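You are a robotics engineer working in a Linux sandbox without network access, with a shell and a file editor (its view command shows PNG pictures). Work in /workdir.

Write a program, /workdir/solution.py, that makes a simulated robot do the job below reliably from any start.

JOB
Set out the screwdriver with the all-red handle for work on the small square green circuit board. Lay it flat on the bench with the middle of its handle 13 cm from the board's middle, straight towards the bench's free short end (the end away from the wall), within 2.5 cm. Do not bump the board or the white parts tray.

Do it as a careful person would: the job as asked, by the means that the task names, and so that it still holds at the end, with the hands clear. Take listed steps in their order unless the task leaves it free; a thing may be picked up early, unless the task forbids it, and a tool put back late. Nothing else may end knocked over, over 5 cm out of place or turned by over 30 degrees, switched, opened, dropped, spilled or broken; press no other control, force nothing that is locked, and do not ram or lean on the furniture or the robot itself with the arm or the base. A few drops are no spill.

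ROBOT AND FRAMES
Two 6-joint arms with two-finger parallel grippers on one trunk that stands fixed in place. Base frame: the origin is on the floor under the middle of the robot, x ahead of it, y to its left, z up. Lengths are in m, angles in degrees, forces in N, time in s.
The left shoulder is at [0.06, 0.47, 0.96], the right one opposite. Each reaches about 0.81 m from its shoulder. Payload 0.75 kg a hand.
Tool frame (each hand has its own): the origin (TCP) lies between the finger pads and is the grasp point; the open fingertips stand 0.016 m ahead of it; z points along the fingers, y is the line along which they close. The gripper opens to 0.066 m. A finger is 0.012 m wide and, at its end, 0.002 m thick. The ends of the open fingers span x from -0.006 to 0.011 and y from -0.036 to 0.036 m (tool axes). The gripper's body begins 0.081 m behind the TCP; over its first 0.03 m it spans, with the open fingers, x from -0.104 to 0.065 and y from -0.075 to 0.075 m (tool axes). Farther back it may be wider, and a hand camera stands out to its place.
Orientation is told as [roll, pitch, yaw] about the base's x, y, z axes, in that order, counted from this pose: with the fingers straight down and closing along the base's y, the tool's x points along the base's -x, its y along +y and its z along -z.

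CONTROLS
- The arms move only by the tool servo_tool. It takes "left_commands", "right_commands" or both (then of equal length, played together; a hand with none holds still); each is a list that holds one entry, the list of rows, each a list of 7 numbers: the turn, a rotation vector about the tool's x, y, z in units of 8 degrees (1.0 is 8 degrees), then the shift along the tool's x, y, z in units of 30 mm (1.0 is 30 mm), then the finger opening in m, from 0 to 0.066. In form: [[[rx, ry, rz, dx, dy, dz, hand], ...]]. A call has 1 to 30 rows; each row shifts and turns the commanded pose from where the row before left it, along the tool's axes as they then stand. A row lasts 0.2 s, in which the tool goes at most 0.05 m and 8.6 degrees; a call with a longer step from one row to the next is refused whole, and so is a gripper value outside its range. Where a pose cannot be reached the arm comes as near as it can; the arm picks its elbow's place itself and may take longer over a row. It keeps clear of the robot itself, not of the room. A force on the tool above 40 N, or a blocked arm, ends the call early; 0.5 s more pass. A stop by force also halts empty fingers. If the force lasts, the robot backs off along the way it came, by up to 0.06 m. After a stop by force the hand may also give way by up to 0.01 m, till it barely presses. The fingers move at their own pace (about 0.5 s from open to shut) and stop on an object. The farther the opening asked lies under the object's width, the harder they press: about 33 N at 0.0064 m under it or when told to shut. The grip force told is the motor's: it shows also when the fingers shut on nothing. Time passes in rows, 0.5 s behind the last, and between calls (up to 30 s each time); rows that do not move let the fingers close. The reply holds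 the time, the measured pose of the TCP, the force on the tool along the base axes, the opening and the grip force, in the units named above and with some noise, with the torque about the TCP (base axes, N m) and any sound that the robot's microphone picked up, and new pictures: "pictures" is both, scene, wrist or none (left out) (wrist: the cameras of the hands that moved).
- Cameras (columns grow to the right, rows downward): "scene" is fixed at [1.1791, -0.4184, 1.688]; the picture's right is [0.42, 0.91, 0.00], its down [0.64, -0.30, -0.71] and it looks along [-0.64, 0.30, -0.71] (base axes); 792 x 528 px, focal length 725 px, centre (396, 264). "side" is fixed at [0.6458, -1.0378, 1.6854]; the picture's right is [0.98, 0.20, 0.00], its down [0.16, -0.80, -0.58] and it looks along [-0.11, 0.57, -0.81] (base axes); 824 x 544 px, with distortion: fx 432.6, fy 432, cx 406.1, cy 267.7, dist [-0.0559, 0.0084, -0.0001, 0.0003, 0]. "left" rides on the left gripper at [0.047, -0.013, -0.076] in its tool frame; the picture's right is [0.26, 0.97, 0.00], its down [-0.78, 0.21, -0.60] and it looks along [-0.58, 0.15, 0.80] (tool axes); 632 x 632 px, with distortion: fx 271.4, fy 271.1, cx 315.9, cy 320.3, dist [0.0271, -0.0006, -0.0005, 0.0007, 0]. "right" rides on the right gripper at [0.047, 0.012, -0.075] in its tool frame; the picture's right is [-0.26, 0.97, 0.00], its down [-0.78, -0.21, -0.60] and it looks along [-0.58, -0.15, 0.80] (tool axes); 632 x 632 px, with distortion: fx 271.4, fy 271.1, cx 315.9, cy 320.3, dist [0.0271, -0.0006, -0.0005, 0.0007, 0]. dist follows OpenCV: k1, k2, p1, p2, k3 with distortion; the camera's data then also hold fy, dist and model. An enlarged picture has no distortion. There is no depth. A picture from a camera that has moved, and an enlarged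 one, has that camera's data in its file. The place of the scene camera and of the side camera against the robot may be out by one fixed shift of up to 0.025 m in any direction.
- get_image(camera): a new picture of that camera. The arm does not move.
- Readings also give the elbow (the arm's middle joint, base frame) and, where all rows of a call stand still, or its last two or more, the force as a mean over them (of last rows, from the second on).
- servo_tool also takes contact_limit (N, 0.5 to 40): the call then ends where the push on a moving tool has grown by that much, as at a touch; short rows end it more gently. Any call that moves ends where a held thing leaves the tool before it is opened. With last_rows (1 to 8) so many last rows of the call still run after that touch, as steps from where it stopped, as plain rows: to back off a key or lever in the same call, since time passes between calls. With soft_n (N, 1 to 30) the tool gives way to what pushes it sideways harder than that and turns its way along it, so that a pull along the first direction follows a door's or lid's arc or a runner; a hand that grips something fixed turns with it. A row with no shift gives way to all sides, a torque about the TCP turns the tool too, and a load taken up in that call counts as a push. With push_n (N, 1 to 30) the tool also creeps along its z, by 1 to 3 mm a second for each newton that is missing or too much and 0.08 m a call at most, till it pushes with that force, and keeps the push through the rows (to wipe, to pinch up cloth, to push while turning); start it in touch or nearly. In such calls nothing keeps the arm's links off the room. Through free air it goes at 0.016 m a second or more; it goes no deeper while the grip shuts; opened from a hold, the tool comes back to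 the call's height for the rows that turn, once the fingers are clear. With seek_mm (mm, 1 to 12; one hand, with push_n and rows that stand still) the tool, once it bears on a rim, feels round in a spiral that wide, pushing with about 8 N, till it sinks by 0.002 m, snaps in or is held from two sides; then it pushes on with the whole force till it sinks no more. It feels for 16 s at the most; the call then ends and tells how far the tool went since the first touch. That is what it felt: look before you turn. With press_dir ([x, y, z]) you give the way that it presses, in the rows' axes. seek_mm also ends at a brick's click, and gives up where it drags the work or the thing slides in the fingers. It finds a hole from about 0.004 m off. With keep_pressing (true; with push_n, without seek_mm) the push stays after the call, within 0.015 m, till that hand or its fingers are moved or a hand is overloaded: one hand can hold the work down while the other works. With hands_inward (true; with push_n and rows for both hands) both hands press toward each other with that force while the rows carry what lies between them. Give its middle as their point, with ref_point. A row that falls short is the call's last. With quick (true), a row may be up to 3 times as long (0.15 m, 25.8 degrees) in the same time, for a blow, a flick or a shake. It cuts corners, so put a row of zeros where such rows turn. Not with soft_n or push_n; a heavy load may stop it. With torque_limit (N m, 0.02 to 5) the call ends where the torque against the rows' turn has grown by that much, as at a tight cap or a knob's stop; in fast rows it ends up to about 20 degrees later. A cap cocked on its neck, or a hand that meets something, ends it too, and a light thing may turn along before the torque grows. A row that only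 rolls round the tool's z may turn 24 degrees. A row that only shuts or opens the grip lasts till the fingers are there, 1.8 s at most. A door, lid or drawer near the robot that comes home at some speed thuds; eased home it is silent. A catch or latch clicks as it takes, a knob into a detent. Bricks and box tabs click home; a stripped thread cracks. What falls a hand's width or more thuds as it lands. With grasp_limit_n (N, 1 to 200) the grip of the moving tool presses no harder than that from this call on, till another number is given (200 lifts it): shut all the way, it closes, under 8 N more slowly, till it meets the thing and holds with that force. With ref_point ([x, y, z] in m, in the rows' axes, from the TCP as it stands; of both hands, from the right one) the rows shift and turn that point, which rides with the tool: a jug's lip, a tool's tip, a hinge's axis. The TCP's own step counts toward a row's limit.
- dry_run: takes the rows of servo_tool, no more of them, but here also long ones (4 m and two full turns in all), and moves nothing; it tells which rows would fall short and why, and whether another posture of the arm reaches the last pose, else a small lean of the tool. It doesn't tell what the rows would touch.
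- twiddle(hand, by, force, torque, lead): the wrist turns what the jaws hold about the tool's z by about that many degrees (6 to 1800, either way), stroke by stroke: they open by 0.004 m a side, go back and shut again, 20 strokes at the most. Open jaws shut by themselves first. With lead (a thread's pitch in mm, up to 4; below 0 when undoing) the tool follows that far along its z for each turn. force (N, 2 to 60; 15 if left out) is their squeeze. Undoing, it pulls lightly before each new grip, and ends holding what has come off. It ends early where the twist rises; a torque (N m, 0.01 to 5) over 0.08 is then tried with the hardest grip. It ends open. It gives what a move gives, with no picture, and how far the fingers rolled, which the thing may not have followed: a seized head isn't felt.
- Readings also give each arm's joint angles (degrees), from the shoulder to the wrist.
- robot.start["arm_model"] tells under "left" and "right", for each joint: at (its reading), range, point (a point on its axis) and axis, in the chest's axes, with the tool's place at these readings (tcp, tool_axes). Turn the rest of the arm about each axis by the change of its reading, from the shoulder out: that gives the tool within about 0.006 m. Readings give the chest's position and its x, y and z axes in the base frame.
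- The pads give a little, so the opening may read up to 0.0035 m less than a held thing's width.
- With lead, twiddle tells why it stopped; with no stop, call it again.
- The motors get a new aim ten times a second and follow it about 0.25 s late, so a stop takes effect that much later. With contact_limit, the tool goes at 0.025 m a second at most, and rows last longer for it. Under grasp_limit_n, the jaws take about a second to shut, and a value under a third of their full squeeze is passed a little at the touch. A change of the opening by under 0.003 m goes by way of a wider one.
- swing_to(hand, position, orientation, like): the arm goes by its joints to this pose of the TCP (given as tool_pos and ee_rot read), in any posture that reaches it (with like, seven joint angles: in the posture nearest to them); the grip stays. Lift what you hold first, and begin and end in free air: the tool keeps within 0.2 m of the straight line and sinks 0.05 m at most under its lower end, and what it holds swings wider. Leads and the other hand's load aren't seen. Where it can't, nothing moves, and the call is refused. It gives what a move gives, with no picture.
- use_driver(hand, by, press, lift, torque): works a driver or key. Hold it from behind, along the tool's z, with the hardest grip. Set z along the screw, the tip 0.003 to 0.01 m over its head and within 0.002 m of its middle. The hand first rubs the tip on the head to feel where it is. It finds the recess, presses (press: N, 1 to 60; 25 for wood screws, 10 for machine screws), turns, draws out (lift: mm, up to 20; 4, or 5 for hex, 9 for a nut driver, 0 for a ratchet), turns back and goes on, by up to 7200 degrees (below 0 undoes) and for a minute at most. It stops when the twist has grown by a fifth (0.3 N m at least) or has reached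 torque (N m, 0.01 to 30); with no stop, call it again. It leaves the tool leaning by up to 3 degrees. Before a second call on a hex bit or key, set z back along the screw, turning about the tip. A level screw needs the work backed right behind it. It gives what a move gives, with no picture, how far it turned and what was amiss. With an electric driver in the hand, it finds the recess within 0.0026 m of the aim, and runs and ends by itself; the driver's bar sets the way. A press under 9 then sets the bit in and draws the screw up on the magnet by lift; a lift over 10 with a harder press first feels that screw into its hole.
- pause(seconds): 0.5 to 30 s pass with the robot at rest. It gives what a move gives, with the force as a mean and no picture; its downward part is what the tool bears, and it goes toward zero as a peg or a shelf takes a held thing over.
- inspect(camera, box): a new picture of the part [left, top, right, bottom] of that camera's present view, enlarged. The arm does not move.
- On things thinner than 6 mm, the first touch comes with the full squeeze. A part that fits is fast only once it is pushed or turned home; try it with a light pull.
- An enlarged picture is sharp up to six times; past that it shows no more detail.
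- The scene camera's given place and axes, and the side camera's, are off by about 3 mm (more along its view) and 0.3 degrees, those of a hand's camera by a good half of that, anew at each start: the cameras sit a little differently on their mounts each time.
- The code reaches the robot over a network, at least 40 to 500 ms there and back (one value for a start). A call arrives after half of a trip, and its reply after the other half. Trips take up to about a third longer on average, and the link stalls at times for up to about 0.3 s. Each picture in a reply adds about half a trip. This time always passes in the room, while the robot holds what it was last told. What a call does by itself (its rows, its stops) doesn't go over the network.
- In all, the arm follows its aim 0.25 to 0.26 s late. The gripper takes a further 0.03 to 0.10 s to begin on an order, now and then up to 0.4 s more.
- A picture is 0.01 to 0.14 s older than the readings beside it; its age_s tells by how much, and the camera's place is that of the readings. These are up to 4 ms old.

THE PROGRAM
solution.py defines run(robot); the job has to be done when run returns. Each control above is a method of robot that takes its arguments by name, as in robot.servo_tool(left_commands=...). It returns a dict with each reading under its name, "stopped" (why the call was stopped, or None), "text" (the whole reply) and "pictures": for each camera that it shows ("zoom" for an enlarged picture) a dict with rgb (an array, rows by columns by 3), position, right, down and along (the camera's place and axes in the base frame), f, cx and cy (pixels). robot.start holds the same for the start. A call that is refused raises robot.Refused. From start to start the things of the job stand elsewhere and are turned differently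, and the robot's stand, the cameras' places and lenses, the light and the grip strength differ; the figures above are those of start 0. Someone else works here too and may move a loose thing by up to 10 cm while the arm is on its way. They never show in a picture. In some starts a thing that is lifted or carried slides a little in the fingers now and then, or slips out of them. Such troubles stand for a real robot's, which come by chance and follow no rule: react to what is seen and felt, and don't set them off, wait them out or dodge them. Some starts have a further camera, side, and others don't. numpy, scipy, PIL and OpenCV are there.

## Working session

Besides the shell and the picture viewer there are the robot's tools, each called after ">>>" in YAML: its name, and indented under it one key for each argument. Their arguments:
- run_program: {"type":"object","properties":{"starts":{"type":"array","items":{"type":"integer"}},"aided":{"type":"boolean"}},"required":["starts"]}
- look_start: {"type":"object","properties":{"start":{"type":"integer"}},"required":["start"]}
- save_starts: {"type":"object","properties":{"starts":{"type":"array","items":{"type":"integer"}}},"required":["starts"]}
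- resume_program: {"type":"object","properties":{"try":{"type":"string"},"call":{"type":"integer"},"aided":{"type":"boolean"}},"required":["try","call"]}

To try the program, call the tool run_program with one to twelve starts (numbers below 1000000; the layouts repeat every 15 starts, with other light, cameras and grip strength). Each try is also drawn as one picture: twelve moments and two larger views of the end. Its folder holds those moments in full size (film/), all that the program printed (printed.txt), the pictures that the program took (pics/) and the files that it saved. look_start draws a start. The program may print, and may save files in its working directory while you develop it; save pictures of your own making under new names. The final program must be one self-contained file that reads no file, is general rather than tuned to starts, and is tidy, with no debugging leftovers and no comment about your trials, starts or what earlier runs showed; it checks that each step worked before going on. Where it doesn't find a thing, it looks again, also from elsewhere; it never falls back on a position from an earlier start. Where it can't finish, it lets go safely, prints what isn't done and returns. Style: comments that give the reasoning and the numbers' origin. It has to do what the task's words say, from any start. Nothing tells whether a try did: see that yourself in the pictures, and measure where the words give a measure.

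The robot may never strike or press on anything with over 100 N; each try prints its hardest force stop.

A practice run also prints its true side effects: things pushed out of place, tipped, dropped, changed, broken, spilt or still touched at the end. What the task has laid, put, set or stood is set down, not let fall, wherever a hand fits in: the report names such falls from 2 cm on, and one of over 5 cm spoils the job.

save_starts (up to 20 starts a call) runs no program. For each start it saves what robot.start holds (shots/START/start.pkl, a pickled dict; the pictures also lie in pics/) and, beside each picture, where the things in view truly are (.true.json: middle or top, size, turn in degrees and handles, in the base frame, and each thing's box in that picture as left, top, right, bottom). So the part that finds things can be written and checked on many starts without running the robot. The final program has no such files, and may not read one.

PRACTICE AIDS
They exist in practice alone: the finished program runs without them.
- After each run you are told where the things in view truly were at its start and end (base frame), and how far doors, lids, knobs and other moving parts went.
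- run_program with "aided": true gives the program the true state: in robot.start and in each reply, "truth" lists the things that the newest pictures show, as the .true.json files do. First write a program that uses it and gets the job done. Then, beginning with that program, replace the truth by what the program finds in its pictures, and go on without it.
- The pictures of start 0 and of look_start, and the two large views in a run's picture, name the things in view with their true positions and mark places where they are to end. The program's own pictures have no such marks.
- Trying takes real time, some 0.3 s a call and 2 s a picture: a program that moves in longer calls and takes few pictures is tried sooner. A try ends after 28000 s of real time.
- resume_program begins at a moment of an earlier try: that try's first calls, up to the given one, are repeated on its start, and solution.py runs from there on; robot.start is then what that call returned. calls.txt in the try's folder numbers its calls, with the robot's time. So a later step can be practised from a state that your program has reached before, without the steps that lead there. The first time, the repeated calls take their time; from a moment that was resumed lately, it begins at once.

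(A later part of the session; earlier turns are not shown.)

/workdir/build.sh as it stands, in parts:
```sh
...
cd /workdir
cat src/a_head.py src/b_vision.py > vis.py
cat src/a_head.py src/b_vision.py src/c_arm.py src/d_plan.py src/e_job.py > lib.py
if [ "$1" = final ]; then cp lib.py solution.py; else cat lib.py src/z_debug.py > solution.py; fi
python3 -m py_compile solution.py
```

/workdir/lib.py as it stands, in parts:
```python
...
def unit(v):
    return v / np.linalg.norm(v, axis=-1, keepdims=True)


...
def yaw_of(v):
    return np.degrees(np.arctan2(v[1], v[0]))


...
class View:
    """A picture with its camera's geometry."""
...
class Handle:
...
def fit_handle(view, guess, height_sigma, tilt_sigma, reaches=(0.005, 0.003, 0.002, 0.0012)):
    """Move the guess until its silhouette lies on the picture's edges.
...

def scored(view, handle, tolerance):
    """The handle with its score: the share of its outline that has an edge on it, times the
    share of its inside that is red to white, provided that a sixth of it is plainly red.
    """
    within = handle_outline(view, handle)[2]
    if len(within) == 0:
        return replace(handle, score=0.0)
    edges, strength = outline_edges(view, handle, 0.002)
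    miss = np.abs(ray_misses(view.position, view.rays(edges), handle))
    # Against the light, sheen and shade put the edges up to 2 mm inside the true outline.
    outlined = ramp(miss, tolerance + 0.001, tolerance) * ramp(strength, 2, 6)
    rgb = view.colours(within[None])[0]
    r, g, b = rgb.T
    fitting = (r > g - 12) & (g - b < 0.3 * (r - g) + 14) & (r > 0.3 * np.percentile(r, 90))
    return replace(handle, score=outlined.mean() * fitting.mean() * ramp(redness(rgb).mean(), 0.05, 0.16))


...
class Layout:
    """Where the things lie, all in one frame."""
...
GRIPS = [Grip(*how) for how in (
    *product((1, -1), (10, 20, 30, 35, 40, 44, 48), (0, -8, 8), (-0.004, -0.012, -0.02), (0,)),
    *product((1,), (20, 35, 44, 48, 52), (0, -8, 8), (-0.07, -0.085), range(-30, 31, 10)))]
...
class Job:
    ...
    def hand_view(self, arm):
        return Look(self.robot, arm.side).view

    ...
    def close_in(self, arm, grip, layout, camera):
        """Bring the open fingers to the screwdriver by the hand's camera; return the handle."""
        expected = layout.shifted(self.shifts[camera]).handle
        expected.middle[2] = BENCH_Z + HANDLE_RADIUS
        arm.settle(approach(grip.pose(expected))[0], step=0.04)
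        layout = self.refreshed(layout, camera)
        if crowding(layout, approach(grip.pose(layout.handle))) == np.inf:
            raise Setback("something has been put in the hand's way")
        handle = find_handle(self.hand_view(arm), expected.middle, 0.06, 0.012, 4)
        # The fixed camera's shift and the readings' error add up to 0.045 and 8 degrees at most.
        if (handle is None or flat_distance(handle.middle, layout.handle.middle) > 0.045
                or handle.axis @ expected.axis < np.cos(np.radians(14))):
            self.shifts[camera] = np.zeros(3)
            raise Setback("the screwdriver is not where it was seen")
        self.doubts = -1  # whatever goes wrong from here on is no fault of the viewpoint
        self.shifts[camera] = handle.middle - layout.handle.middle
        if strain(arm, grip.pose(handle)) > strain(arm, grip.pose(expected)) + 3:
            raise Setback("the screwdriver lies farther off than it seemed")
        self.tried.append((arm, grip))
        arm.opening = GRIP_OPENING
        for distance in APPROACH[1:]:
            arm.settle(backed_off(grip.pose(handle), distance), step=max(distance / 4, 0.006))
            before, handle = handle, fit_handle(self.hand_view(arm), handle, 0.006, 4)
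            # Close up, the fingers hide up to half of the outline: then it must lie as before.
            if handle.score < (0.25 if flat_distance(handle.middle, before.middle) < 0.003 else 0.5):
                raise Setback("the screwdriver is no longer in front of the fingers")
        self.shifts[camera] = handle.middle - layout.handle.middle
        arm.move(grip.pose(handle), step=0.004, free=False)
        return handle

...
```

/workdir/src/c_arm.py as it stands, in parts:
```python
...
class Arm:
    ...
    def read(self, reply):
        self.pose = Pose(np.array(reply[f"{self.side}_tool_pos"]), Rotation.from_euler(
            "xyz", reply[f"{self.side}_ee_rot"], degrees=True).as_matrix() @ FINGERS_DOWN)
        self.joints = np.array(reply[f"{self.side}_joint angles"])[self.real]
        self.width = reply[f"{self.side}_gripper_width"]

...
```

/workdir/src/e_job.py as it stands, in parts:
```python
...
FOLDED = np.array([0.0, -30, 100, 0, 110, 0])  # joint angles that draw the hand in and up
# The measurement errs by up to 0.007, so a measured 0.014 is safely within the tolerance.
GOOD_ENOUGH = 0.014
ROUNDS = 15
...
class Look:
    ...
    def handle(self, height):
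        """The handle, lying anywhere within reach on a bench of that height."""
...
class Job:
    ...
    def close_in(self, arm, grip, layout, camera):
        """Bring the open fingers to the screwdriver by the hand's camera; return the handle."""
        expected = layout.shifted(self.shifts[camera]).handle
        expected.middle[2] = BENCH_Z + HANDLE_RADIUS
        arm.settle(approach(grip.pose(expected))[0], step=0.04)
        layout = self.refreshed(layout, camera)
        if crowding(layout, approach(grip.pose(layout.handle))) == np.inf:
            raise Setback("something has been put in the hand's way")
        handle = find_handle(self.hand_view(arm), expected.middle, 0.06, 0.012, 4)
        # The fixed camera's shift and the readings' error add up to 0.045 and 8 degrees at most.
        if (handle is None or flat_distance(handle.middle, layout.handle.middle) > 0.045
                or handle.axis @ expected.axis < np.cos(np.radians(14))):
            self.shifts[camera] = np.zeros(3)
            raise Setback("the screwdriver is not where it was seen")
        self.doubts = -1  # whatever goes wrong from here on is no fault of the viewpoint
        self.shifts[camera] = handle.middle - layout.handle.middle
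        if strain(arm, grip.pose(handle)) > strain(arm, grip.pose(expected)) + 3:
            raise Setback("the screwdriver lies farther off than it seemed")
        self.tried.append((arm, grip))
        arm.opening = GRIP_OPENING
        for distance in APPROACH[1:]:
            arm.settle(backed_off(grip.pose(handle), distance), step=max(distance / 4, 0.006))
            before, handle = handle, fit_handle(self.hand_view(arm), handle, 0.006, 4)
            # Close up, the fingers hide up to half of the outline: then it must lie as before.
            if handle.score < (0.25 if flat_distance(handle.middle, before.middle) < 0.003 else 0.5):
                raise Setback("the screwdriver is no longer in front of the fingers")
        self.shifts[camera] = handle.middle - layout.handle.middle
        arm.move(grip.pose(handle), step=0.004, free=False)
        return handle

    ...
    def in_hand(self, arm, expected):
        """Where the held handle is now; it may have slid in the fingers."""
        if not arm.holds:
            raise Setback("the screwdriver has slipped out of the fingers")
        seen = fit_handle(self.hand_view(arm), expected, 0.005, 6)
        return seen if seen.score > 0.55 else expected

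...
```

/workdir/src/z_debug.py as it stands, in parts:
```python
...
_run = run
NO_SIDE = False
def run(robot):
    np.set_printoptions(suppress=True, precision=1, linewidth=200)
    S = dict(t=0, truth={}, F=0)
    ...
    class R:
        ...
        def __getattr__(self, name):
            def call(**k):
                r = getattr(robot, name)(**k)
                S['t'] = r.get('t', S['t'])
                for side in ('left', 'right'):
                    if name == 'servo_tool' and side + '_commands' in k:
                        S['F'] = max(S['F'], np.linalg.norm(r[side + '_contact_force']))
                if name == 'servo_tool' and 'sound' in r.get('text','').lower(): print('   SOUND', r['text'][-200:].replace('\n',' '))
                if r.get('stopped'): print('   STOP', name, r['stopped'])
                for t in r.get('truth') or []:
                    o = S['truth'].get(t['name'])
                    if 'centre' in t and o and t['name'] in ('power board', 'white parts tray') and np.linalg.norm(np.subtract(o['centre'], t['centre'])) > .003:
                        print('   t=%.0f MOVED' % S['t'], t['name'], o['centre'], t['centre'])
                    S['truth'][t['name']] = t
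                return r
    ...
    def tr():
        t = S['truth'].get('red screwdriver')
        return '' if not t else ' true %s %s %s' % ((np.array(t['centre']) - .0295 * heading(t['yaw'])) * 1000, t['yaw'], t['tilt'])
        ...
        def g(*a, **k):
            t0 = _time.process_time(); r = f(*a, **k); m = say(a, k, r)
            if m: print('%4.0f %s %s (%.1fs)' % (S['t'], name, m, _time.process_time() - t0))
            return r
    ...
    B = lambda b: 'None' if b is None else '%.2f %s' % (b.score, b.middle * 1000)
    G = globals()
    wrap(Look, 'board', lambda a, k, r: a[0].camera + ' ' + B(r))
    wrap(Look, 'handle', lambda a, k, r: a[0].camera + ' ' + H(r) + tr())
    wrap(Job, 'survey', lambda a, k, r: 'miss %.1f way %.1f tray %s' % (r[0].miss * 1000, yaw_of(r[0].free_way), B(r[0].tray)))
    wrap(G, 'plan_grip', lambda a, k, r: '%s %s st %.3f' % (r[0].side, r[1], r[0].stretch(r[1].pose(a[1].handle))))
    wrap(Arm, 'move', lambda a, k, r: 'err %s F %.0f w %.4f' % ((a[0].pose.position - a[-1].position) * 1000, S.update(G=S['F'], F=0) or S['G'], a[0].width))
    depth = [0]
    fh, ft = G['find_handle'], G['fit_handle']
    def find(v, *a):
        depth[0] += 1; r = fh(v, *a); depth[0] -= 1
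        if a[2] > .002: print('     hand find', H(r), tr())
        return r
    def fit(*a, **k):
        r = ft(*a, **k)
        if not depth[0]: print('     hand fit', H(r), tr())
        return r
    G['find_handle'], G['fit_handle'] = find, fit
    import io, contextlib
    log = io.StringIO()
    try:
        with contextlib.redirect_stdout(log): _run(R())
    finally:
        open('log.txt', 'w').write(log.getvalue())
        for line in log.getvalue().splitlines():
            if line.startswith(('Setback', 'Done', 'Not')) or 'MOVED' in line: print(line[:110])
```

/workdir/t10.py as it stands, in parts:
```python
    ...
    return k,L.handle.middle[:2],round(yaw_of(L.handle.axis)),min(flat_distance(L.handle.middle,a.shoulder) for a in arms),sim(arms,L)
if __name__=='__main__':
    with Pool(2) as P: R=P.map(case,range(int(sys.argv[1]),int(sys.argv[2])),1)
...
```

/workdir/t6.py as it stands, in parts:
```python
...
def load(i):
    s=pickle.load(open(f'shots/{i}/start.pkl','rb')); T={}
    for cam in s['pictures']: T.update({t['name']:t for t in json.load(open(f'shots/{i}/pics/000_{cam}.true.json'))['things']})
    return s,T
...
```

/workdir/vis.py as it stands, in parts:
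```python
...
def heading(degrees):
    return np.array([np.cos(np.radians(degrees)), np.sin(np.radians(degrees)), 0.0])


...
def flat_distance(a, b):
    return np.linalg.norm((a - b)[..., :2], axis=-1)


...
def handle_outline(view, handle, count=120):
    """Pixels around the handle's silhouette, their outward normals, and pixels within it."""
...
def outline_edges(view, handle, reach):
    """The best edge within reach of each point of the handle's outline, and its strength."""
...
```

```bash
cd /workdir && cat runs/012_start105/log.txt | cut -c1-150; ls runs/012_start105/pics
```

```text
   0 board scene 0.95 [ 392.6 -201.3  786.3] (0.8s)
   0 handle scene 0.93 [683.3  64.2 798.3] yaw 4.6 tilt -0.0 true [685.4  43.6 792. ] -175.0 0 (3.8s)
   0 survey miss 321.9 way 90.5 tray 1.00 [725.9 -28.5 786.3] (8.4s)
   0 plan_grip left Grip(way=1, pitch=44, roll=-8, along=-0.085, skew=0) st 0.566 (0.8s)
  52 move err [-4.   0.8 -3.5] F 22 w 0.0659 (0.0s)
  54 move err [-2.7 -2.2 -3. ] F 17 w 0.0659 (0.0s)
  55 move err [ 0.  -1.2 -1.2] F 7 w 0.0659 (0.0s)
  55 board scene 0.94 [ 392.5 -201.2  786.1] (0.3s)
     hand find 0.93 [693.   33.  806.4] yaw 0.1 tilt 4.3  true [685.4  43.6 792. ] -175.0 0
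  62 move err [ 0.2 -0.3 -1.6] F 26 w 0.0439 (0.0s)
     hand fit 0.87 [690.9  32.4 803.3] yaw 0.4 tilt 4.5  true [685.4  43.6 792. ] -175.0 0
  65 move err [-0.7  2.2 -0.7] F 28 w 0.0439 (0.0s)
     hand fit 0.87 [688.   29.4 801.2] yaw 0.4 tilt 4.0  true [685.4  43.6 792. ] -175.0 0
  68 move err [0.9 2.  0.7] F 22 w 0.0439 (0.0s)
     hand fit 0.83 [685.3  28.5 801.1] yaw 0.7 tilt 3.5  true [685.4  43.6 792. ] -175.0 0
  71 move err [ 0.1  0.8 -1. ] F 33 w 0.0439 (0.0s)
  74 move err [-0.5 -0.4 -0.3] F 15 w 0.0025 (0.0s)
     hand fit 0.00 [684.8  28.4 825.4] yaw 1.0 tilt 3.2  true [685.3  46.1 818. ] -174.0 12
  74 board scene 0.95 [ 392.4 -201.1  786. ] (0.3s)
  84 move err [-0.2  5.2 -9.3] F 22 w 0.0025 (0.1s)
     hand fit 0.00 [ 393.1 -101.8  815.5] yaw -29.6 tilt 2.5  true [401.2 -83.5 810. ] 157.0 10
  84 board scene 0.80 [ 398.4 -207.8  798. ] (0.4s)
  88 move err [ 0.8 -1.3 -2.5] F 16 w 0.0025 (0.0s)
  89 move err [ 0.2  1.  -3. ] F 5 w 0.0025 (0.0s)
  90 move err [-1.5  3.9 -9.2] F 6 w 0.0025 (0.0s)
  92 move err [ 0.9 -4.1  2.5] F 19 w 0.0025 (0.0s)
  98 move err [-1.  -0.2 -1.8] F 19 w 0.0442 (0.0s)
 106 board scene 0.95 [ 392.4 -201.2  786. ] (0.8s)
 106 handle scene 0.91 [401.7 -78.4 798.1] yaw -20.4 tilt -0.2 true [404.5 -96.6 792. ] 159.0 0 (4.3s)
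 106 survey miss 12.8 way 90.5 tray 1.00 [725.1 -27.8 786. ] (8.0s)
Done: the handle's middle lies 13 mm from the goal.
022_scene.json
022_scene.png
023_side.json
023_side.png
024_left.json
024_left.png
025_right.json
025_right.png
026_scene.json
026_scene.png
027_zoom.json
027_zoom.png
028_zoom.json
028_zoom.png
034_scene.json
034_scene.png
035_zoom.json
035_zoom.png
036_left.json
036_left.png
039_left.json
039_left.png
041_left.json
041_left.png
044_left.json
044_left.png
049_left.json
049_left.png
050_scene.json
050_scene.png
051_zoom.json
051_zoom.png
054_left.json
054_left.png
055_scene.json
055_scene.png
056_zoom.json
056_zoom.png
069_scene.json
069_scene.png
070_zoom.json
070_zoom.png
071_zoom.json
071_zoom.png
```

View /workdir/runs/012_start105/film.png

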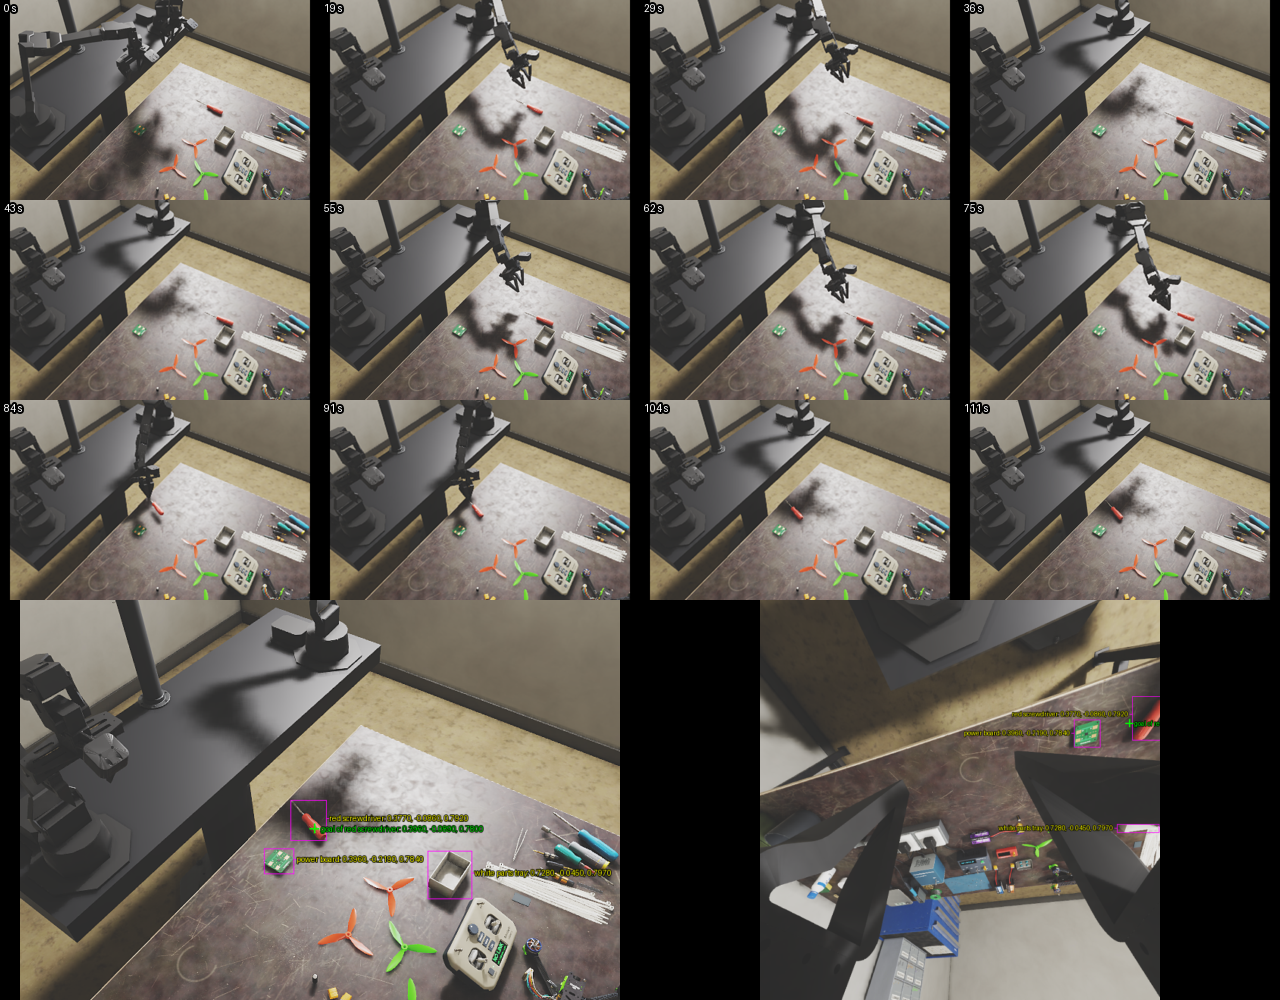

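```bash
cd /workdir && python3 - <<'EOF'
from t6 import load
print(load(0)[1]['red screwdriver'])
p='src/z_debug.py'; s=open(p).read()
s=s.replace("NO_SIDE = False\n","NO_SIDE = False\nMODES = []\n")
s=s.replace('''                r = getattr(robot, name)(**k)
''','''                if name == 'servo_tool':
                    S['n'] = S.get('n', 0) + 1
                    if S['n'] in S.get('stops', ()): k['contact_limit'] = 0.5
                r = getattr(robot, name)(**k)
''')
s=s.replace('''    import io, contextlib
''','''    rng = np.random.default_rng(int(abs(st['left_tool_pos'][0] * 1e4) + abs(st['right_tool_pos'][1] * 1e6)))
    mode = MODES[rng.integers(len(MODES))] if MODES else None
    print('mode', mode)
    count = [0]
    ms = Job.move_screwdriver
    def once(self, layout, camera):
        grips, goal, places = list(GRIPS), Layout.goal, Layout.places
        if count[0] == 0:
            if mode == 'skew':
                GRIPS[:] = [g for g in GRIPS if abs(g.skew) >= rng2]
            if mode == 'offset':
                off = 0.035 * heading(rng.uniform(0, 360))
                Layout.goal = property(lambda L: goal.fget(L) + off)
            if mode == 'relay':
                def pl(L):
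                    m, y, c = places.func(L); c[flat_distance(m, L.goal) < .09] = np.inf
                    return m, y, c
                Layout.places = property(pl)
        try:
            ms(self, layout, camera); count[0] += 1
        finally:
            GRIPS[:] = grips; Layout.goal = goal; Layout.places = places
    rng2 = rng.choice([20, 30])
    Job.move_screwdriver = once
    if mode == 'stop': S['stops'] = set(rng.integers(3, 22, 2)) | set(rng.integers(25, 40, 1))
    if mode == 'hand':
        ji = Job.__init__
        def init(self, r): ji(self, r); self.doubts = 2 * len(self.cameras)
        Job.__init__ = init
    import io, contextlib
''')
open(p,'w').write(s)
EOF
sed -i 's/^GOOD_ENOUGH = 0.014/GOOD_ENOUGH = 0.012/; s/so a measured 0.014 is/so a measured 0.012 is/' src/e_job.py
sed -i "s/^MODES = .*/MODES = ['skew']/" src/z_debug.py; ./build.sh
cat > chk.py <<'EOF'
import sys,glob,re
for d in sorted(glob.glob('/workdir/runs/%s_*'%sys.argv[1])):
    print('==',d[14:])
    for l in open(d+'/log.txt'):
        if re.search(sys.argv[2] if len(sys.argv)>2 else 'plan_grip|survey|STOP|Setback',l): print(l.rstrip()[:140])
EOF
```

```text
{'name': 'red screwdriver', 'centre': [0.586, 0.08, 0.792], 'size': [0.139, 0.027, 0.023], 'yaw': -180.0, 'tilt': 0, 'foot_top_z': [0.78, 0.803], 'box': [435, 143, 479, 153]}
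```

>>> run_program:
  starts: [120,122,125,127]
  aided: true

```text
start 120: the program ran to its end; ended at 224 s after 123 calls; force stops 0; side effects: none; picture: runs/013_start120/film.png
truly, at the start (base frame, m): red screwdriver middle [0.586, 0.08, 0.792], turned -180.0 degrees; bare bench edge top [0.425, -0.33, 0.78], turned 90.0 degrees; power board middle [0.396, -0.219, 0.784], turned 90.0 degrees; white parts tray middle [0.728, -0.045, 0.797], turned 179.0 degrees; orange left-turning propeller middle [0.626, -0.15, 0.783], turned -171.0 degrees; orange right-turning propeller middle [0.611, -0.292, 0.783], turned -134.0 degrees
truly, at the end (base frame, m): red screwdriver middle [0.367, -0.074, 0.792], turned 150.0 degrees; bare bench edge top [0.425, -0.33, 0.78], turned 90.0 degrees; power board middle [0.396, -0.219, 0.784], turned 90.0 degrees; white parts tray middle [0.728, -0.045, 0.797], turned 179.0 degrees
truly, parts that move: beeper switch turns from -16 (shut) to 16 (open) degrees: -16 at the start, -16 to -16 on the way, -16 at the end; transmitter model wheel turns from 0 (shut) to 360 (open) degrees: -0 at the start, -0 to -0 on the way, -0 at the end
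mode skew
Setback: the screwdriver is no longer in front of the fingers.
Setback: the screwdriver is no longer in front of the fingers.
Setback: the screwdriver is no longer in front of the fingers.
Done: the handle's middle lies 1 mm from the goal.

start 122: the program ran to its end; ended at 118 s after 59 calls; force stops 0; side effects: none; picture: runs/013_start122/film.png
truly, at the start (base frame, m): red screwdriver middle [0.638, 0.11, 0.792], turned -180.0 degrees; bare bench edge top [0.475, -0.28, 0.78], turned 90.0 degrees; power board middle [0.466, -0.226, 0.784], turned 90.0 degrees; white parts tray middle [0.78, 0.019, 0.797], turned 6.0 degrees; orange left-turning propeller middle [0.676, -0.1, 0.783], turned -171.0 degrees; orange right-turning propeller middle [0.661, -0.242, 0.783], turned -134.0 degrees
truly, at the end (base frame, m): red screwdriver middle [0.445, -0.074, 0.792], turned 127.0 degrees; bare bench edge top [0.475, -0.28, 0.78], turned 90.0 degrees; power board middle [0.466, -0.226, 0.784], turned 90.0 degrees; white parts tray middle [0.78, 0.019, 0.797], turned 6.0 degrees
truly, parts that move: beeper switch turns from -16 (shut) to 16 (open) degrees: -16 at the start, -16 to -16 on the way, -16 at the end; transmitter model wheel turns from 0 (shut) to 360 (open) degrees: -0 at the start, -0 to -0 on the way, -0 at the end; pitch stick turns from 0 (shut) to 24 (open) degrees: -0.1 at the start, -0.1 to -0.1 on the way, -0.1 at the end; roll stick turns from 0 (shut) to 22 (open) degrees: -0 at the start, -0 to -0 on the way, -0 at the end
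mode skew
Setback: the screwdriver is no longer in front of the fingers.
Done: the handle's middle lies 3 mm from the goal.

start 125: the program ran to its end; ended at 71 s after 42 calls; force stops 0; side effects: none; picture: runs/013_start125/film.png
truly, at the start (base frame, m): red screwdriver middle [0.55, -0.032, 0.792], turned -180.0 degrees; bare bench edge top [0.425, -0.38, 0.78], turned 90.0 degrees; power board middle [0.41, -0.323, 0.784], turned 90.0 degrees; white parts tray middle [0.708, -0.041, 0.797], turned -57.0 degrees; capacitor middle [0.621, -0.451, 0.79], turned -170.0 degrees; orange right-turning propeller middle [0.611, -0.342, 0.783], turned -134.0 degrees; spare battery connector middle [0.663, -0.453, 0.784], turned 131.0 degrees; purple battery plug middle [0.689, -0.451, 0.784], turned 96.0 degrees; battery lead middle [0.676, -0.511, 0.79]; battery lead middle [0.683, -0.511, 0.79]; purple standoff middle [0.705, -0.454, 0.783], turned 90.0 degrees; orange left-turning propeller middle [0.626, -0.2, 0.783], turned -171.0 degrees; green left-turning propeller middle [0.715, -0.292, 0.783], turned 152.0 degrees; purple flight battery middle [0.67, -0.595, 0.795], turned -92.0 degrees; arm switch middle [0.824, -0.28, 0.854], turned to -16.0 degrees (shut -16.0, open 16.0); green right-turning propeller middle [0.797, -0.387, 0.783], turned 115.0 degrees
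truly, at the end (base frame, m): red screwdriver middle [0.383, -0.208, 0.792], turned -147.0 degrees; bare bench edge top [0.425, -0.38, 0.78], turned 90.0 degrees; power board middle [0.41, -0.323, 0.784], turned 90.0 degrees; white parts tray middle [0.708, -0.041, 0.797], turned -57.0 degrees
truly, parts that move: arm switch turns from -16 (shut) to 16 (open) degrees: -16 at the start, -16 to -16 on the way, -16 at the end; beeper switch turns from -16 (shut) to 16 (open) degrees: -16 at the start, -16 to -16 on the way, -16 at the end; transmitter model wheel turns from 0 (shut) to 360 (open) degrees: -0 at the start, -0 to -0 on the way, -0 at the end; pitch stick turns from 0 (shut) to 24 (open) degrees: -0.1 at the start, -0.1 to -0.1 on the way, -0.1 at the end; roll stick turns from 0 (shut) to 22 (open) degrees: -0 at the start, -0 to -0 on the way, -0 at the end; transmitter select key slides from 0 (shut) to 1 (open) mm: -0 at the start, -0 to -0 on the way, -0 at the end; transmitter back key slides from 0 (shut) to 1 (open) mm: -0 at the start, -0 to -0 on the way, -0 at the end
mode skew
Done: the handle's middle lies 2 mm from the goal.

start 127: the program ran to its end; ended at 100 s after 59 calls; force stops 0; side effects: none; picture: runs/013_start127/film.png
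truly, at the start (base frame, m): red screwdriver middle [0.602, 0.075, 0.792], turned -180.0 degrees; bare bench edge top [0.475, -0.38, 0.78], turned 90.0 degrees; power board middle [0.442, -0.227, 0.784], turned 90.0 degrees; white parts tray middle [0.769, -0.016, 0.797], turned -8.0 degrees; orange left-turning propeller middle [0.676, -0.2, 0.783], turned -171.0 degrees
truly, at the end (base frame, m): red screwdriver middle [0.413, -0.107, 0.792], turned -157.0 degrees; bare bench edge top [0.475, -0.38, 0.78], turned 90.0 degrees; power board middle [0.442, -0.227, 0.784], turned 90.0 degrees; white parts tray middle [0.769, -0.016, 0.797], turned -8.0 degrees
truly, parts that move: transmitter model wheel turns from 0 (shut) to 360 (open) degrees: -0 at the start, -0 to -0 on the way, -0 at the end; pitch stick turns from 0 (shut) to 24 (open) degrees: -0.1 at the start, -0.1 to -0.1 on the way, -0.1 at the end; roll stick turns from 0 (shut) to 22 (open) degrees: -0 at the start, -0 to -0 on the way, -0 at the end; transmitter select key slides from 0 (shut) to 1 (open) mm: -0 at the start, -0 to -0 on the way, -0 at the end; beeper switch turns from -16 (shut) to 16 (open) degrees: -16 at the start, -16 to -16 on the way, -16 at the end
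mode skew
Setback: the screwdriver is no longer in front of the fingers.
Done: the handle's middle lies 4 mm from the goal.
```

```bash
cd /workdir && python3 chk.py 013 'plan_grip|survey|STOP|Setback|hand f' | cut -c1-120
```

```text
== 013_start120
   6 survey miss 281.1 way 90.1 tray 1.00 [738.9 -41.6 786.6] (8.6s)
   6 plan_grip left Grip(way=1, pitch=35, roll=0, along=-0.07, skew=-30) st 0.514 (0.3s)
     hand find 0.97 [610.9  76.2 793.3] yaw -6.1 tilt 0.7  true [615.5  80.  792. ] -180.0 0
     hand fit 0.55 [604.4  75.3 801.6] yaw -1.4 tilt 5.5  true [615.5  80.  792. ] -180.0 0
     hand fit 0.49 [598.2  76.9 808.8] yaw 4.0 tilt 6.1  true [615.5  80.  792. ] -180.0 0
Setback: the screwdriver is no longer in front of the fingers.
  39 survey miss 281.1 way 90.1 tray 1.00 [739.  -41.6 786.6] (8.3s)
  39 plan_grip left Grip(way=1, pitch=20, roll=0, along=-0.07, skew=-30) st 0.555 (0.3s)
     hand find 0.96 [620.2  83.2 796.6] yaw -4.5 tilt 2.0  true [615.5  80.  792. ] -180.0 0
     hand fit 0.60 [626.4  77.8 795. ] yaw -5.8 tilt 2.8  true [615.5  80.  792. ] -180.0 0
     hand fit 0.53 [615.4  81.2 805.3] yaw 0.3 tilt 0.6  true [615.5  80.  792. ] -180.0 0
     hand fit 0.49 [611.2  83.1 811.1] yaw 7.8 tilt 0.4  true [615.5  80.  792. ] -180.0 0
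Setback: the screwdriver is no longer in front of the fingers.
  76 survey miss 281.1 way 90.1 tray 1.00 [738.6 -41.7 786.2] (8.2s)
  76 plan_grip left Grip(way=1, pitch=20, roll=-8, along=-0.07, skew=-30) st 0.554 (0.3s)
     hand find 0.91 [615.4  85.2 791.4] yaw -5.1 tilt 0.4  true [615.5  80.  792. ] -180.0 0
     hand fit 0.55 [614.9  87.2 795.4] yaw -5.1 tilt 0.3  true [615.5  80.  792. ] -180.0 0
     hand fit 0.51 [599.6  95.2 810.5] yaw -6.2 tilt 2.2  true [615.5  80.  792. ] -180.0 0
     hand fit 0.45 [579.4 105.6 823.7] yaw -5.5 tilt 3.8  true [615.5  80.  792. ] -180.0 0
Setback: the screwdriver is no longer in front of the fingers.
 110 survey miss 281.1 way 90.1 tray 1.00 [738.6 -41.7 786.2] (8.1s)
 110 plan_grip left Grip(way=1, pitch=20, roll=0, along=-0.085, skew=-30) st 0.541 (0.3s)
     hand find 0.96 [618.6  82.1 796.1] yaw -4.9 tilt 1.5  true [615.5  80.  792. ] -180.0 0
     hand fit 0.96 [613.2  77.6 793.8] yaw -5.5 tilt 1.0  true [615.5  80.  792. ] -180.0 0
     hand fit 0.90 [612.2  71.9 792.7] yaw -5.8 tilt 2.0  true [615.5  80.  792. ] -180.0 0
     hand fit 0.86 [611.2  69.2 792.9] yaw -5.9 tilt 2.1  true [615.5  80.  792. ] -180.0 0
     hand fit 0.33 [580.2  32.  824.3] yaw -37.8 tilt 1.8  true [605.3  30.8 823. ] 149.0 8
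     hand fit 0.29 [368.2 -90.1 815.8] yaw -42.1 tilt 7.5  true [393.5 -94.5 809. ] 146.0 7
 164 survey miss 29.5 way 90.1 tray 1.00 [740.1 -38.8 786.2] (8.1s)
 164 plan_grip right Grip(way=1, pitch=10, roll=0, along=-0.004, skew=0) st 0.462 (0.8s)
     hand find 0.95 [ 379.6 -116.3  785.3] yaw -30.5 tilt 1.3  true [ 384.  -117.6  792. ] 148.0 60
     hand fit 0.97 [ 382.3 -118.7  786.3] yaw -30.5 tilt 0.8  true [ 384.  -117.6  792. ] 148.0 60
     hand fit 0.92 [ 383.4 -119.3  787.9] yaw -30.5 tilt -0.3  true [ 384.  -117.6  792. ] 148.0 60
     hand fit 0.95 [ 384.1 -120.   788.3] yaw -30.8 tilt -0.5  true [ 384.  -117.6  792. ] 148.0 60
     hand fit 0.88 [ 386.4 -118.2  815.3] yaw -31.1 tilt -0.6  true [ 387.  -115.6  818. ] 148.0 60
     hand fit 0.88 [393.  -91.3 813.6] yaw -29.9 tilt -0.5  true [393.3 -88.2 816. ] 149.0 61
 220 survey miss 1.4 way 90.1 tray 1.00 [740.2 -40.5 786.2] (7.8s)
== 013_start122
   7 survey miss 291.8 way 89.3 tray 1.00 [789.5  23.9 781.2] (7.9s)
   7 plan_grip left Grip(way=1, pitch=35, roll=0, along=-0.07, skew=-30) st 0.538 (0.2s)
     hand find 0.98 [670.2 108.8 795.7] yaw 1.2 tilt -0.9  true [667.5 110.  792. ] -180.0 0
     hand fit 0.24 [662.1 105.7 802.9] yaw 5.4 tilt 0.1  true [607.3  96.6 792. ] -173.0 0
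Setback: the screwdriver is no longer in front of the fingers.
  40 survey miss 241.4 way 89.3 tray 1.00 [789.   25.3 781.2] (8.1s)
  40 plan_grip left Grip(way=1, pitch=20, roll=0, along=-0.07, skew=-30) st 0.550 (0.3s)
     hand find 0.90 [608.3  94.4 794.6] yaw 9.0 tilt -0.2  true [607.3  96.6 792. ] -173.0 0
     hand fit 0.92 [608.6  95.5 794. ] yaw 9.0 tilt -0.3  true [607.3  96.6 792. ] -173.0 0
     hand fit 0.93 [607.9  95.8 794.1] yaw 9.1 tilt -0.1  true [607.3  96.6 792. ] -173.0 0
     hand fit 0.91 [607.5  96.1 794.2] yaw 9.0 tilt -0.4  true [607.3  96.6 792. ] -173.0 0
     hand fit 0.31 [599.1  60.6 825.9] yaw -19.6 tilt -2.0  true [606.2  59.5 818. ] 157.0 1
     hand fit 0.35 [460.  -90.2 822.4] yaw -49.7 tilt -2.3  true [463.8 -92.6 814. ] 127.0 1
 112 survey miss 2.7 way 89.3 tray 1.00 [789.4  24.2 781.3] (8.1s)
== 013_start125
   7 survey miss 237.5 way 90.0 tray 1.00 [707.  -57.2 785.7] (8.8s)
   7 plan_grip right Grip(way=1, pitch=20, roll=0, along=-0.07, skew=30) st 0.552 (0.6s)
     hand find 0.95 [579.6 -23.7 796.3] yaw -1.0 tilt -3.6  true [579.5 -32.  792. ] -180.0 0
     hand fit 0.87 [576.5 -25.7 793.3] yaw -1.9 tilt -0.1  true [579.5 -32.  792. ] -180.0 0
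     hand fit 0.91 [576.7 -29.1 792.9] yaw -2.0 tilt 0.2  true [579.5 -32.  792. ] -180.0 0
     hand fit 0.88 [577.1 -30.1 792.9] yaw -1.8 tilt -0.1  true [579.5 -32.  792. ] -180.0 0
     hand fit 0.09 [571.1   5.6 820.8] yaw 27.8 tilt 1.9  true [572.5   3.7 817. ] -150.0 2
     hand fit 0.42 [ 392.4 -195.9  825.3] yaw 27.6 tilt -1.8  true [ 407.  -192.4  815. ] -148.0 2
  67 survey miss 2.3 way 90.0 tray 0.99 [708.  -55.2 785.8] (8.4s)
== 013_start127
   6 survey miss 260.1 way 90.0 tray 1.00 [755.9 -32.8 775.9] (8.1s)
   6 plan_grip left Grip(way=1, pitch=35, roll=0, along=-0.07, skew=-20) st 0.534 (0.4s)
     hand find 0.98 [639.6  76.1 793.5] yaw -2.9 tilt 1.4  true [631.5  75.  792. ] -180.0 0
     hand fit 0.00 [639.6  76.1 793.5] yaw -2.9 tilt 1.4  true [592.9   2.1 792. ] -168.0 0
Setback: the screwdriver is no longer in front of the fingers.
  34 survey miss 184.4 way 90.0 tray 1.00 [756.2 -33.2 775.6] (7.4s)
  34 plan_grip right Grip(way=1, pitch=35, roll=0, along=-0.07, skew=20) st 0.547 (1.1s)
     hand find 0.89 [596.1  -7.5 784.3] yaw 10.9 tilt -1.1  true [592.9   2.1 792. ] -168.0 0
     hand fit 0.86 [597.7 -10.4 787. ] yaw 10.4 tilt -1.7  true [592.9   2.1 792. ] -168.0 0
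     hand fit 0.82 [600.  -10.4 787.6] yaw 10.4 tilt -1.6  true [592.9   2.1 792. ] -168.0 0
     hand fit 0.77 [601.  -10.  787.9] yaw 10.3 tilt -1.7  true [592.9   2.1 792. ] -168.0 0
     hand fit 0.00 [593.   13.4 813.7] yaw 30.4 tilt -1.9  true [587.   23.6 818. ] -148.0 3
     hand fit 0.00 [ 448.1 -108.4  813. ] yaw 20.5 tilt -1.5  true [440.2 -93.5 817. ] -157.0 1
  96 survey miss 3.9 way 90.0 tray 1.00 [757.4 -32.  776. ] (8.6s)
```

```bash
cd /workdir && ls runs/013_start120/pics | grep png | grep -E "left|right" | head -30 | tr '\n' ' '; python3 - <<'EOF'
import cv2,glob,numpy as np,json
fs=sorted(glob.glob('/workdir/runs/013_start120/pics/*_left.png'))
ims=[cv2.resize(cv2.imread(f)[120:520,116:516],(400,400)) for f in fs[1:10]]
while len(ims)<9: ims.append(ims[-1]*0)
cv2.imwrite('/workdir/pics/m.png',np.vstack([np.hstack(ims[i:i+3]) for i in (0,3)]))
print(open(fs[2][:-3]+'json').read()[:600])
EOF
```

```text
000_left.png 000_right.png 013_left.png 015_left.png 018_left.png 030_left.png 034_left.png 036_left.png 040_left.png 052_left.png 056_left.png 058_left.png 061_left.png 073_left.png 075_left.png 078_left.png 080_left.png 086_left.png 090_left.png 108_right.png 112_right.png 115_right.png 117_right.png 121_right.png 125_right.png {"position": [0.4413, 0.1384, 0.899], "right": [0.3966, 0.9068, -0.1431], "down": [0.3622, -0.0114, 0.9321], "along": [0.8436, -0.4215, -0.3329], "f": 271.4, "cx": 315.9, "cy": 320.3, "fy": 271.1, "dist": [0.0271, -0.0006, -0.0005, 0.0007, 0], "model": "radial", "age_s": 0.043}
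```

View /workdir/pics/m.png

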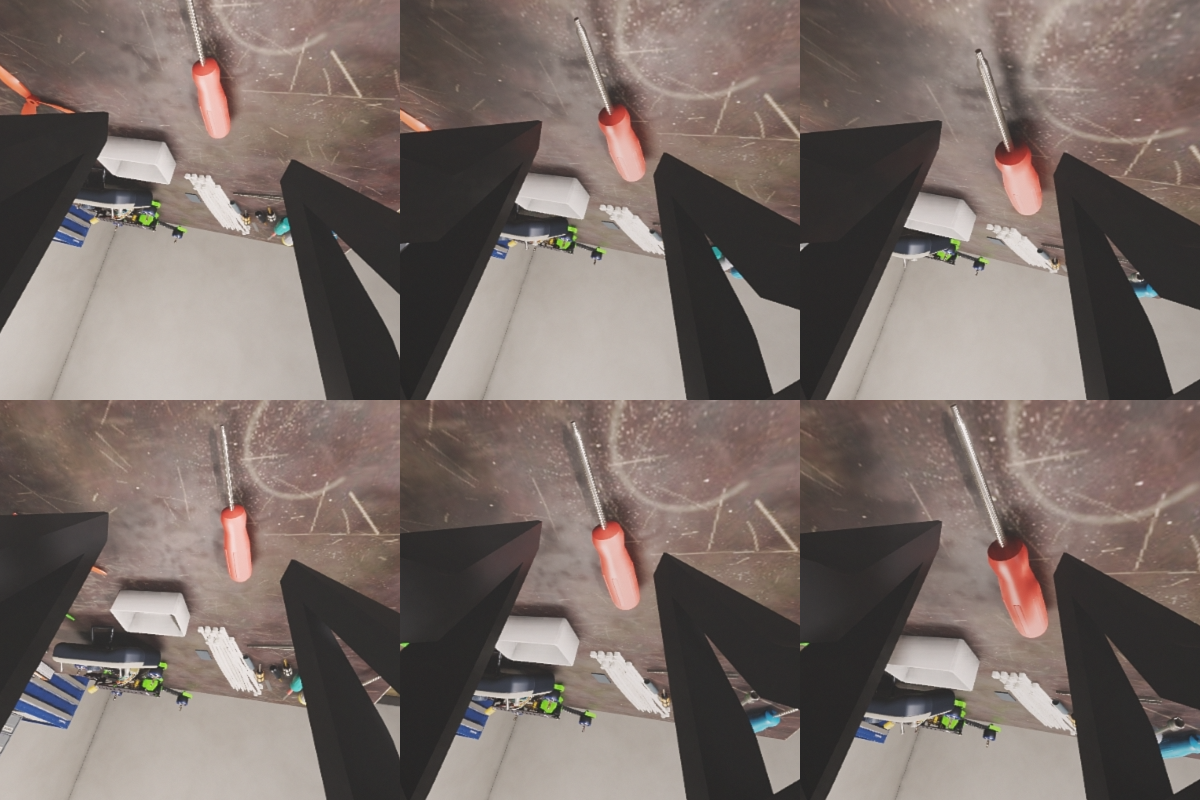

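```bash
cd /workdir && cat rp.py | head -20; python3 - <<'EOF'
p='src/b_vision.py'; s=open(p).read()
s=s.replace('''def scored(view, handle, tolerance):''','''def track_handle(view, guess, height_sigma, tilt_sigma):
    """The best fit from the guess or, if that is poor, from 7 mm to each side of it.

    The readings' error changes by that much as the arm moves, more than one fit can bridge.
    """
    best = fit_handle(view, guess, height_sigma, tilt_sigma)
    for by in 0.007 * np.vstack([view.axes[:2], -view.axes[:2]]):
        if best.score < 0.8:
            other = fit_handle(view, replace(guess, middle=guess.middle + by), height_sigma, tilt_sigma)
            best = other if other.score > best.score + 0.05 else best
    return best


def scored(view, handle, tolerance):''')
open(p,'w').write(s)
p='src/e_job.py'; s=open(p).read()
s=s.replace("fit_handle(self.hand_view(arm)","track_handle(self.hand_view(arm)")
open(p,'w').write(s)
p='src/z_debug.py'; s=open(p).read()
s=s.replace("G['fit_handle']","G['track_handle']")
open(p,'w').write(s)
EOF
./build.sh; cat > t11.py <<'EOF'
from lib import *
import json,glob,re,sys
from PIL import Image
np.set_printoptions(suppress=True,precision=1,linewidth=200)
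def pic(f):
    d=json.load(open(f[:-3]+'json')); d['rgb']=np.array(Image.open(f).convert('RGB')); return View(d)
def seq(run):
    fs=sorted(f for f in glob.glob(run+'/pics/*.png') if re.search(r'_(left|right)\.png',f) and '/000_' not in f)
    ls=[l for l in open(run+'/log.txt') if l.startswith('     hand f')]
    return fs,ls
def H(l):
    m=re.search(r'\[(.*?)\] yaw (\S+) tilt (\S+)',l); a=heading(float(m[2])); a[2]=np.radians(float(m[3]))
    return Handle(np.array(m[1].split(),float)/1000,unit(a))
if __name__=='__main__':
  for run in sys.argv[1:]:
    fs,ls=seq(run); print(run,len(fs),len(ls)); h=None; n=0
    for f,l in zip(fs,ls):
        if 'find' in l: h=H(l); n=0; continue
        n+=1
        if n>3: continue
        h=track_handle(pic(f),h,.006,4)
        print(f[-13:],'%.2f'%h.score,h.middle*1000,'%.1f'%yaw_of(h.axis),'| was',l[13:45],l[l.index('true'):-1])
EOF
python3 t11.py runs/013_start120 runs/010_start101 runs/009_start20 runs/013_start122
```

```text
from t1 import *
import json,os
def pic(f):
    f=f[:-4] if f.endswith('.png') else f
    j=json.load(open(f+'.json')); j['rgb']=cv2.imread(f+'.png')[...,::-1]; return j
runs/013_start120 23 23
/015_left.png 0.94 [607.5  69.1 791.2] -6.5 | was  0.55 [604.4  75.3 801.6] yaw -1 true [615.5  80.  792. ] -180.0 0
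/018_left.png 0.87 [609.1  65.2 792.1] -6.1 | was  0.49 [598.2  76.9 808.8] yaw 4. true [615.5  80.  792. ] -180.0 0
/034_left.png 0.98 [613.7  78.5 793. ] -5.4 | was  0.60 [626.4  77.8 795. ] yaw -5 true [615.5  80.  792. ] -180.0 0
/036_left.png 0.92 [614.1  74.7 790.7] -5.2 | was  0.53 [615.4  81.2 805.3] yaw 0. true [615.5  80.  792. ] -180.0 0
/040_left.png 0.98 [615.2  72.1 792.5] -5.4 | was  0.49 [611.2  83.1 811.1] yaw 7. true [615.5  80.  792. ] -180.0 0
/056_left.png 0.96 [611.8  79.4 787.5] -5.5 | was  0.55 [614.9  87.2 795.4] yaw -5 true [615.5  80.  792. ] -180.0 0
/058_left.png 0.87 [611.3  74.2 786.4] -5.5 | was  0.51 [599.6  95.2 810.5] yaw -6 true [615.5  80.  792. ] -180.0 0
/061_left.png 0.84 [608.7  72.  786.5] -5.7 | was  0.45 [579.4 105.6 823.7] yaw -5 true [615.5  80.  792. ] -180.0 0
/075_left.png 0.97 [613.1  77.6 793.8] -5.5 | was  0.96 [613.2  77.6 793.8] yaw -5 true [615.5  80.  792. ] -180.0 0
/078_left.png 0.90 [612.2  71.9 792.8] -5.8 | was  0.90 [612.2  71.9 792.7] yaw -5 true [615.5  80.  792. ] -180.0 0
/080_left.png 0.86 [611.2  69.2 792.9] -5.9 | was  0.86 [611.2  69.2 792.9] yaw -5 true [615.5  80.  792. ] -180.0 0
112_right.png 0.97 [ 382.3 -118.7  786.3] -30.5 | was  0.97 [ 382.3 -118.7  786.3] yaw true [ 384.  -117.6  792. ] 148.0 60
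115_right.png 0.92 [ 383.4 -119.3  788. ] -30.5 | was  0.92 [ 383.4 -119.3  787.9] yaw true [ 384.  -117.6  792. ] 148.0 60
117_right.png 0.94 [ 384.1 -120.   788.3] -30.8 | was  0.95 [ 384.1 -120.   788.3] yaw true [ 384.  -117.6  792. ] 148.0 60
runs/010_start101 10 10
016_right.png 0.90 [588.3 -50.9 783.7] -2.9 | was  0.89 [588.3 -50.9 783.7] yaw -2 true [582.5 -37.  792. ] -180.0 0
019_right.png 0.77 [588.1 -50.3 785.2] -2.9 | was  0.78 [588.1 -50.3 785.2] yaw -2 true [582.5 -37.  792. ] -180.0 0
021_right.png 0.48 [587.9 -50.  785.8] -2.8 | was  0.48 [587.9 -50.  785.8] yaw -2 true [582.5 -37.  792. ] -180.0 0
042_right.png 0.91 [587.4 -49.4 783.8] -2.6 | was  0.91 [587.4 -49.4 783.7] yaw -2 true [582.5 -37.  792. ] -180.0 0
046_right.png 0.86 [587.3 -49.  785.2] -2.7 | was  0.86 [587.3 -49.  785.2] yaw -2 true [582.5 -37.  792. ] -180.0 0
048_right.png 0.59 [587.4 -48.8 785.9] -2.7 | was  0.59 [587.4 -48.8 785.9] yaw -2 true [582.5 -37.  792. ] -180.0 0
runs/009_start20 9 9
015_right.png 0.98 [575.8 -25.1 789.8] -0.7 | was  1.00 [575.7 -25.1 789.9] yaw -0 true [579.5 -32.  792. ] -180.0 0
017_right.png 0.49 [565.2 -17.4 794.7] -6.7 | was  0.34 [566.  -24.6 793.9] yaw 4. true [510.5 -19.5 792. ] 179.0 0
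035_right.png 0.94 [504.8 -11.3 788.1] -1.9 | was  0.94 [504.9 -11.3 788. ] yaw -1 true [510.5 -19.5 792. ] 179.0 0
037_right.png 0.98 [505.4 -13.7 788.2] -2.2 | was  0.98 [505.4 -13.7 788.2] yaw -2 true [510.5 -19.5 792. ] 179.0 0
040_right.png 0.91 [505.7 -15.2 788.5] -2.1 | was  0.91 [505.7 -15.1 788.5] yaw -2 true [510.5 -19.5 792. ] 179.0 0
runs/013_start122 8 8
/017_left.png 0.29 [649.5 104.7 807.9] 0.1 | was  0.24 [662.1 105.7 802.9] yaw 5. true [607.3  96.6 792. ] -173.0 0
/035_left.png 0.91 [608.4  95.4 794. ] 9.1 | was  0.92 [608.6  95.5 794. ] yaw 9. true [607.3  96.6 792. ] -173.0 0
/040_left.png 0.93 [607.9  95.8 794. ] 9.1 | was  0.93 [607.9  95.8 794.1] yaw 9. true [607.3  96.6 792. ] -173.0 0
/043_left.png 0.91 [607.5  96.1 794.2] 9.0 | was  0.91 [607.5  96.1 794.2] yaw 9. true [607.3  96.6 792. ] -173.0 0
```

```bash
cd /workdir && python3 - <<'EOF'
from t11 import *
v=pic('runs/010_start101/pics/021_right.png'); h=fit_handle(v,H('[587.9 -50.  785.8] yaw -2.8 tilt -2.1'),.006,4)
im=cv2.resize(np.uint8(v.rgb[...,::-1]),None,fx=2,fy=2)
o=handle_outline(v,h)[0]; e,s=outline_edges(v,h,.002)
for p,q,k in zip(o,e,s):
    cv2.circle(im,tuple(int(x) for x in p*2+.5),1,(255,255,0),-1); cv2.circle(im,tuple(int(x) for x in q*2+.5),1,(0,255,0) if k>6 else (255,0,0),-1)
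cv2.imwrite('pics/m.png',im[350:850,380:900])
EOF
```

```text
(no output)
```

View /workdir/pics/m.png

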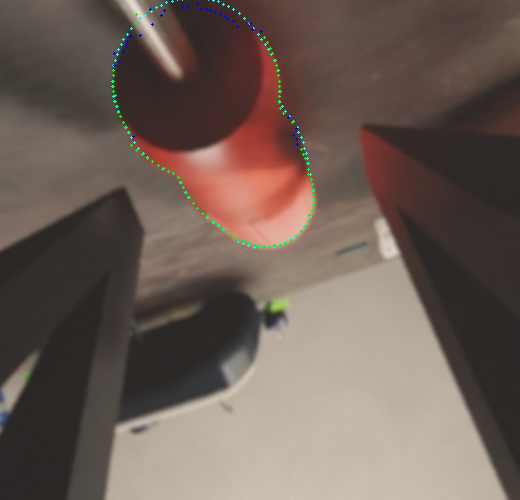

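```bash
cd /workdir && python3 - <<'EOF'
p='src/e_job.py'; s=open(p).read()
s=s.replace('''            # Close up, the fingers hide up to half of the outline: then it must lie as before.
            if handle.score < (0.25 if flat_distance(handle.middle, before.middle) < 0.003 else 0.5):''',
'''            # Close up, shade may hide half of the outline; so poor a fit must agree with the last.
            if handle.score < (0.3 if flat_distance(handle.middle, before.middle) < 0.003 else 0.65):''')
s=s.replace("return seen if seen.score > 0.55 else expected","return seen if seen.score > 0.6 else expected")
open(p,'w').write(s)
EOF
sed -i "s/^MODES = .*/MODES = ['offset', 'relay', 'stop', 'hand']/" src/z_debug.py; ./build.sh
```

```text
(no output)
```

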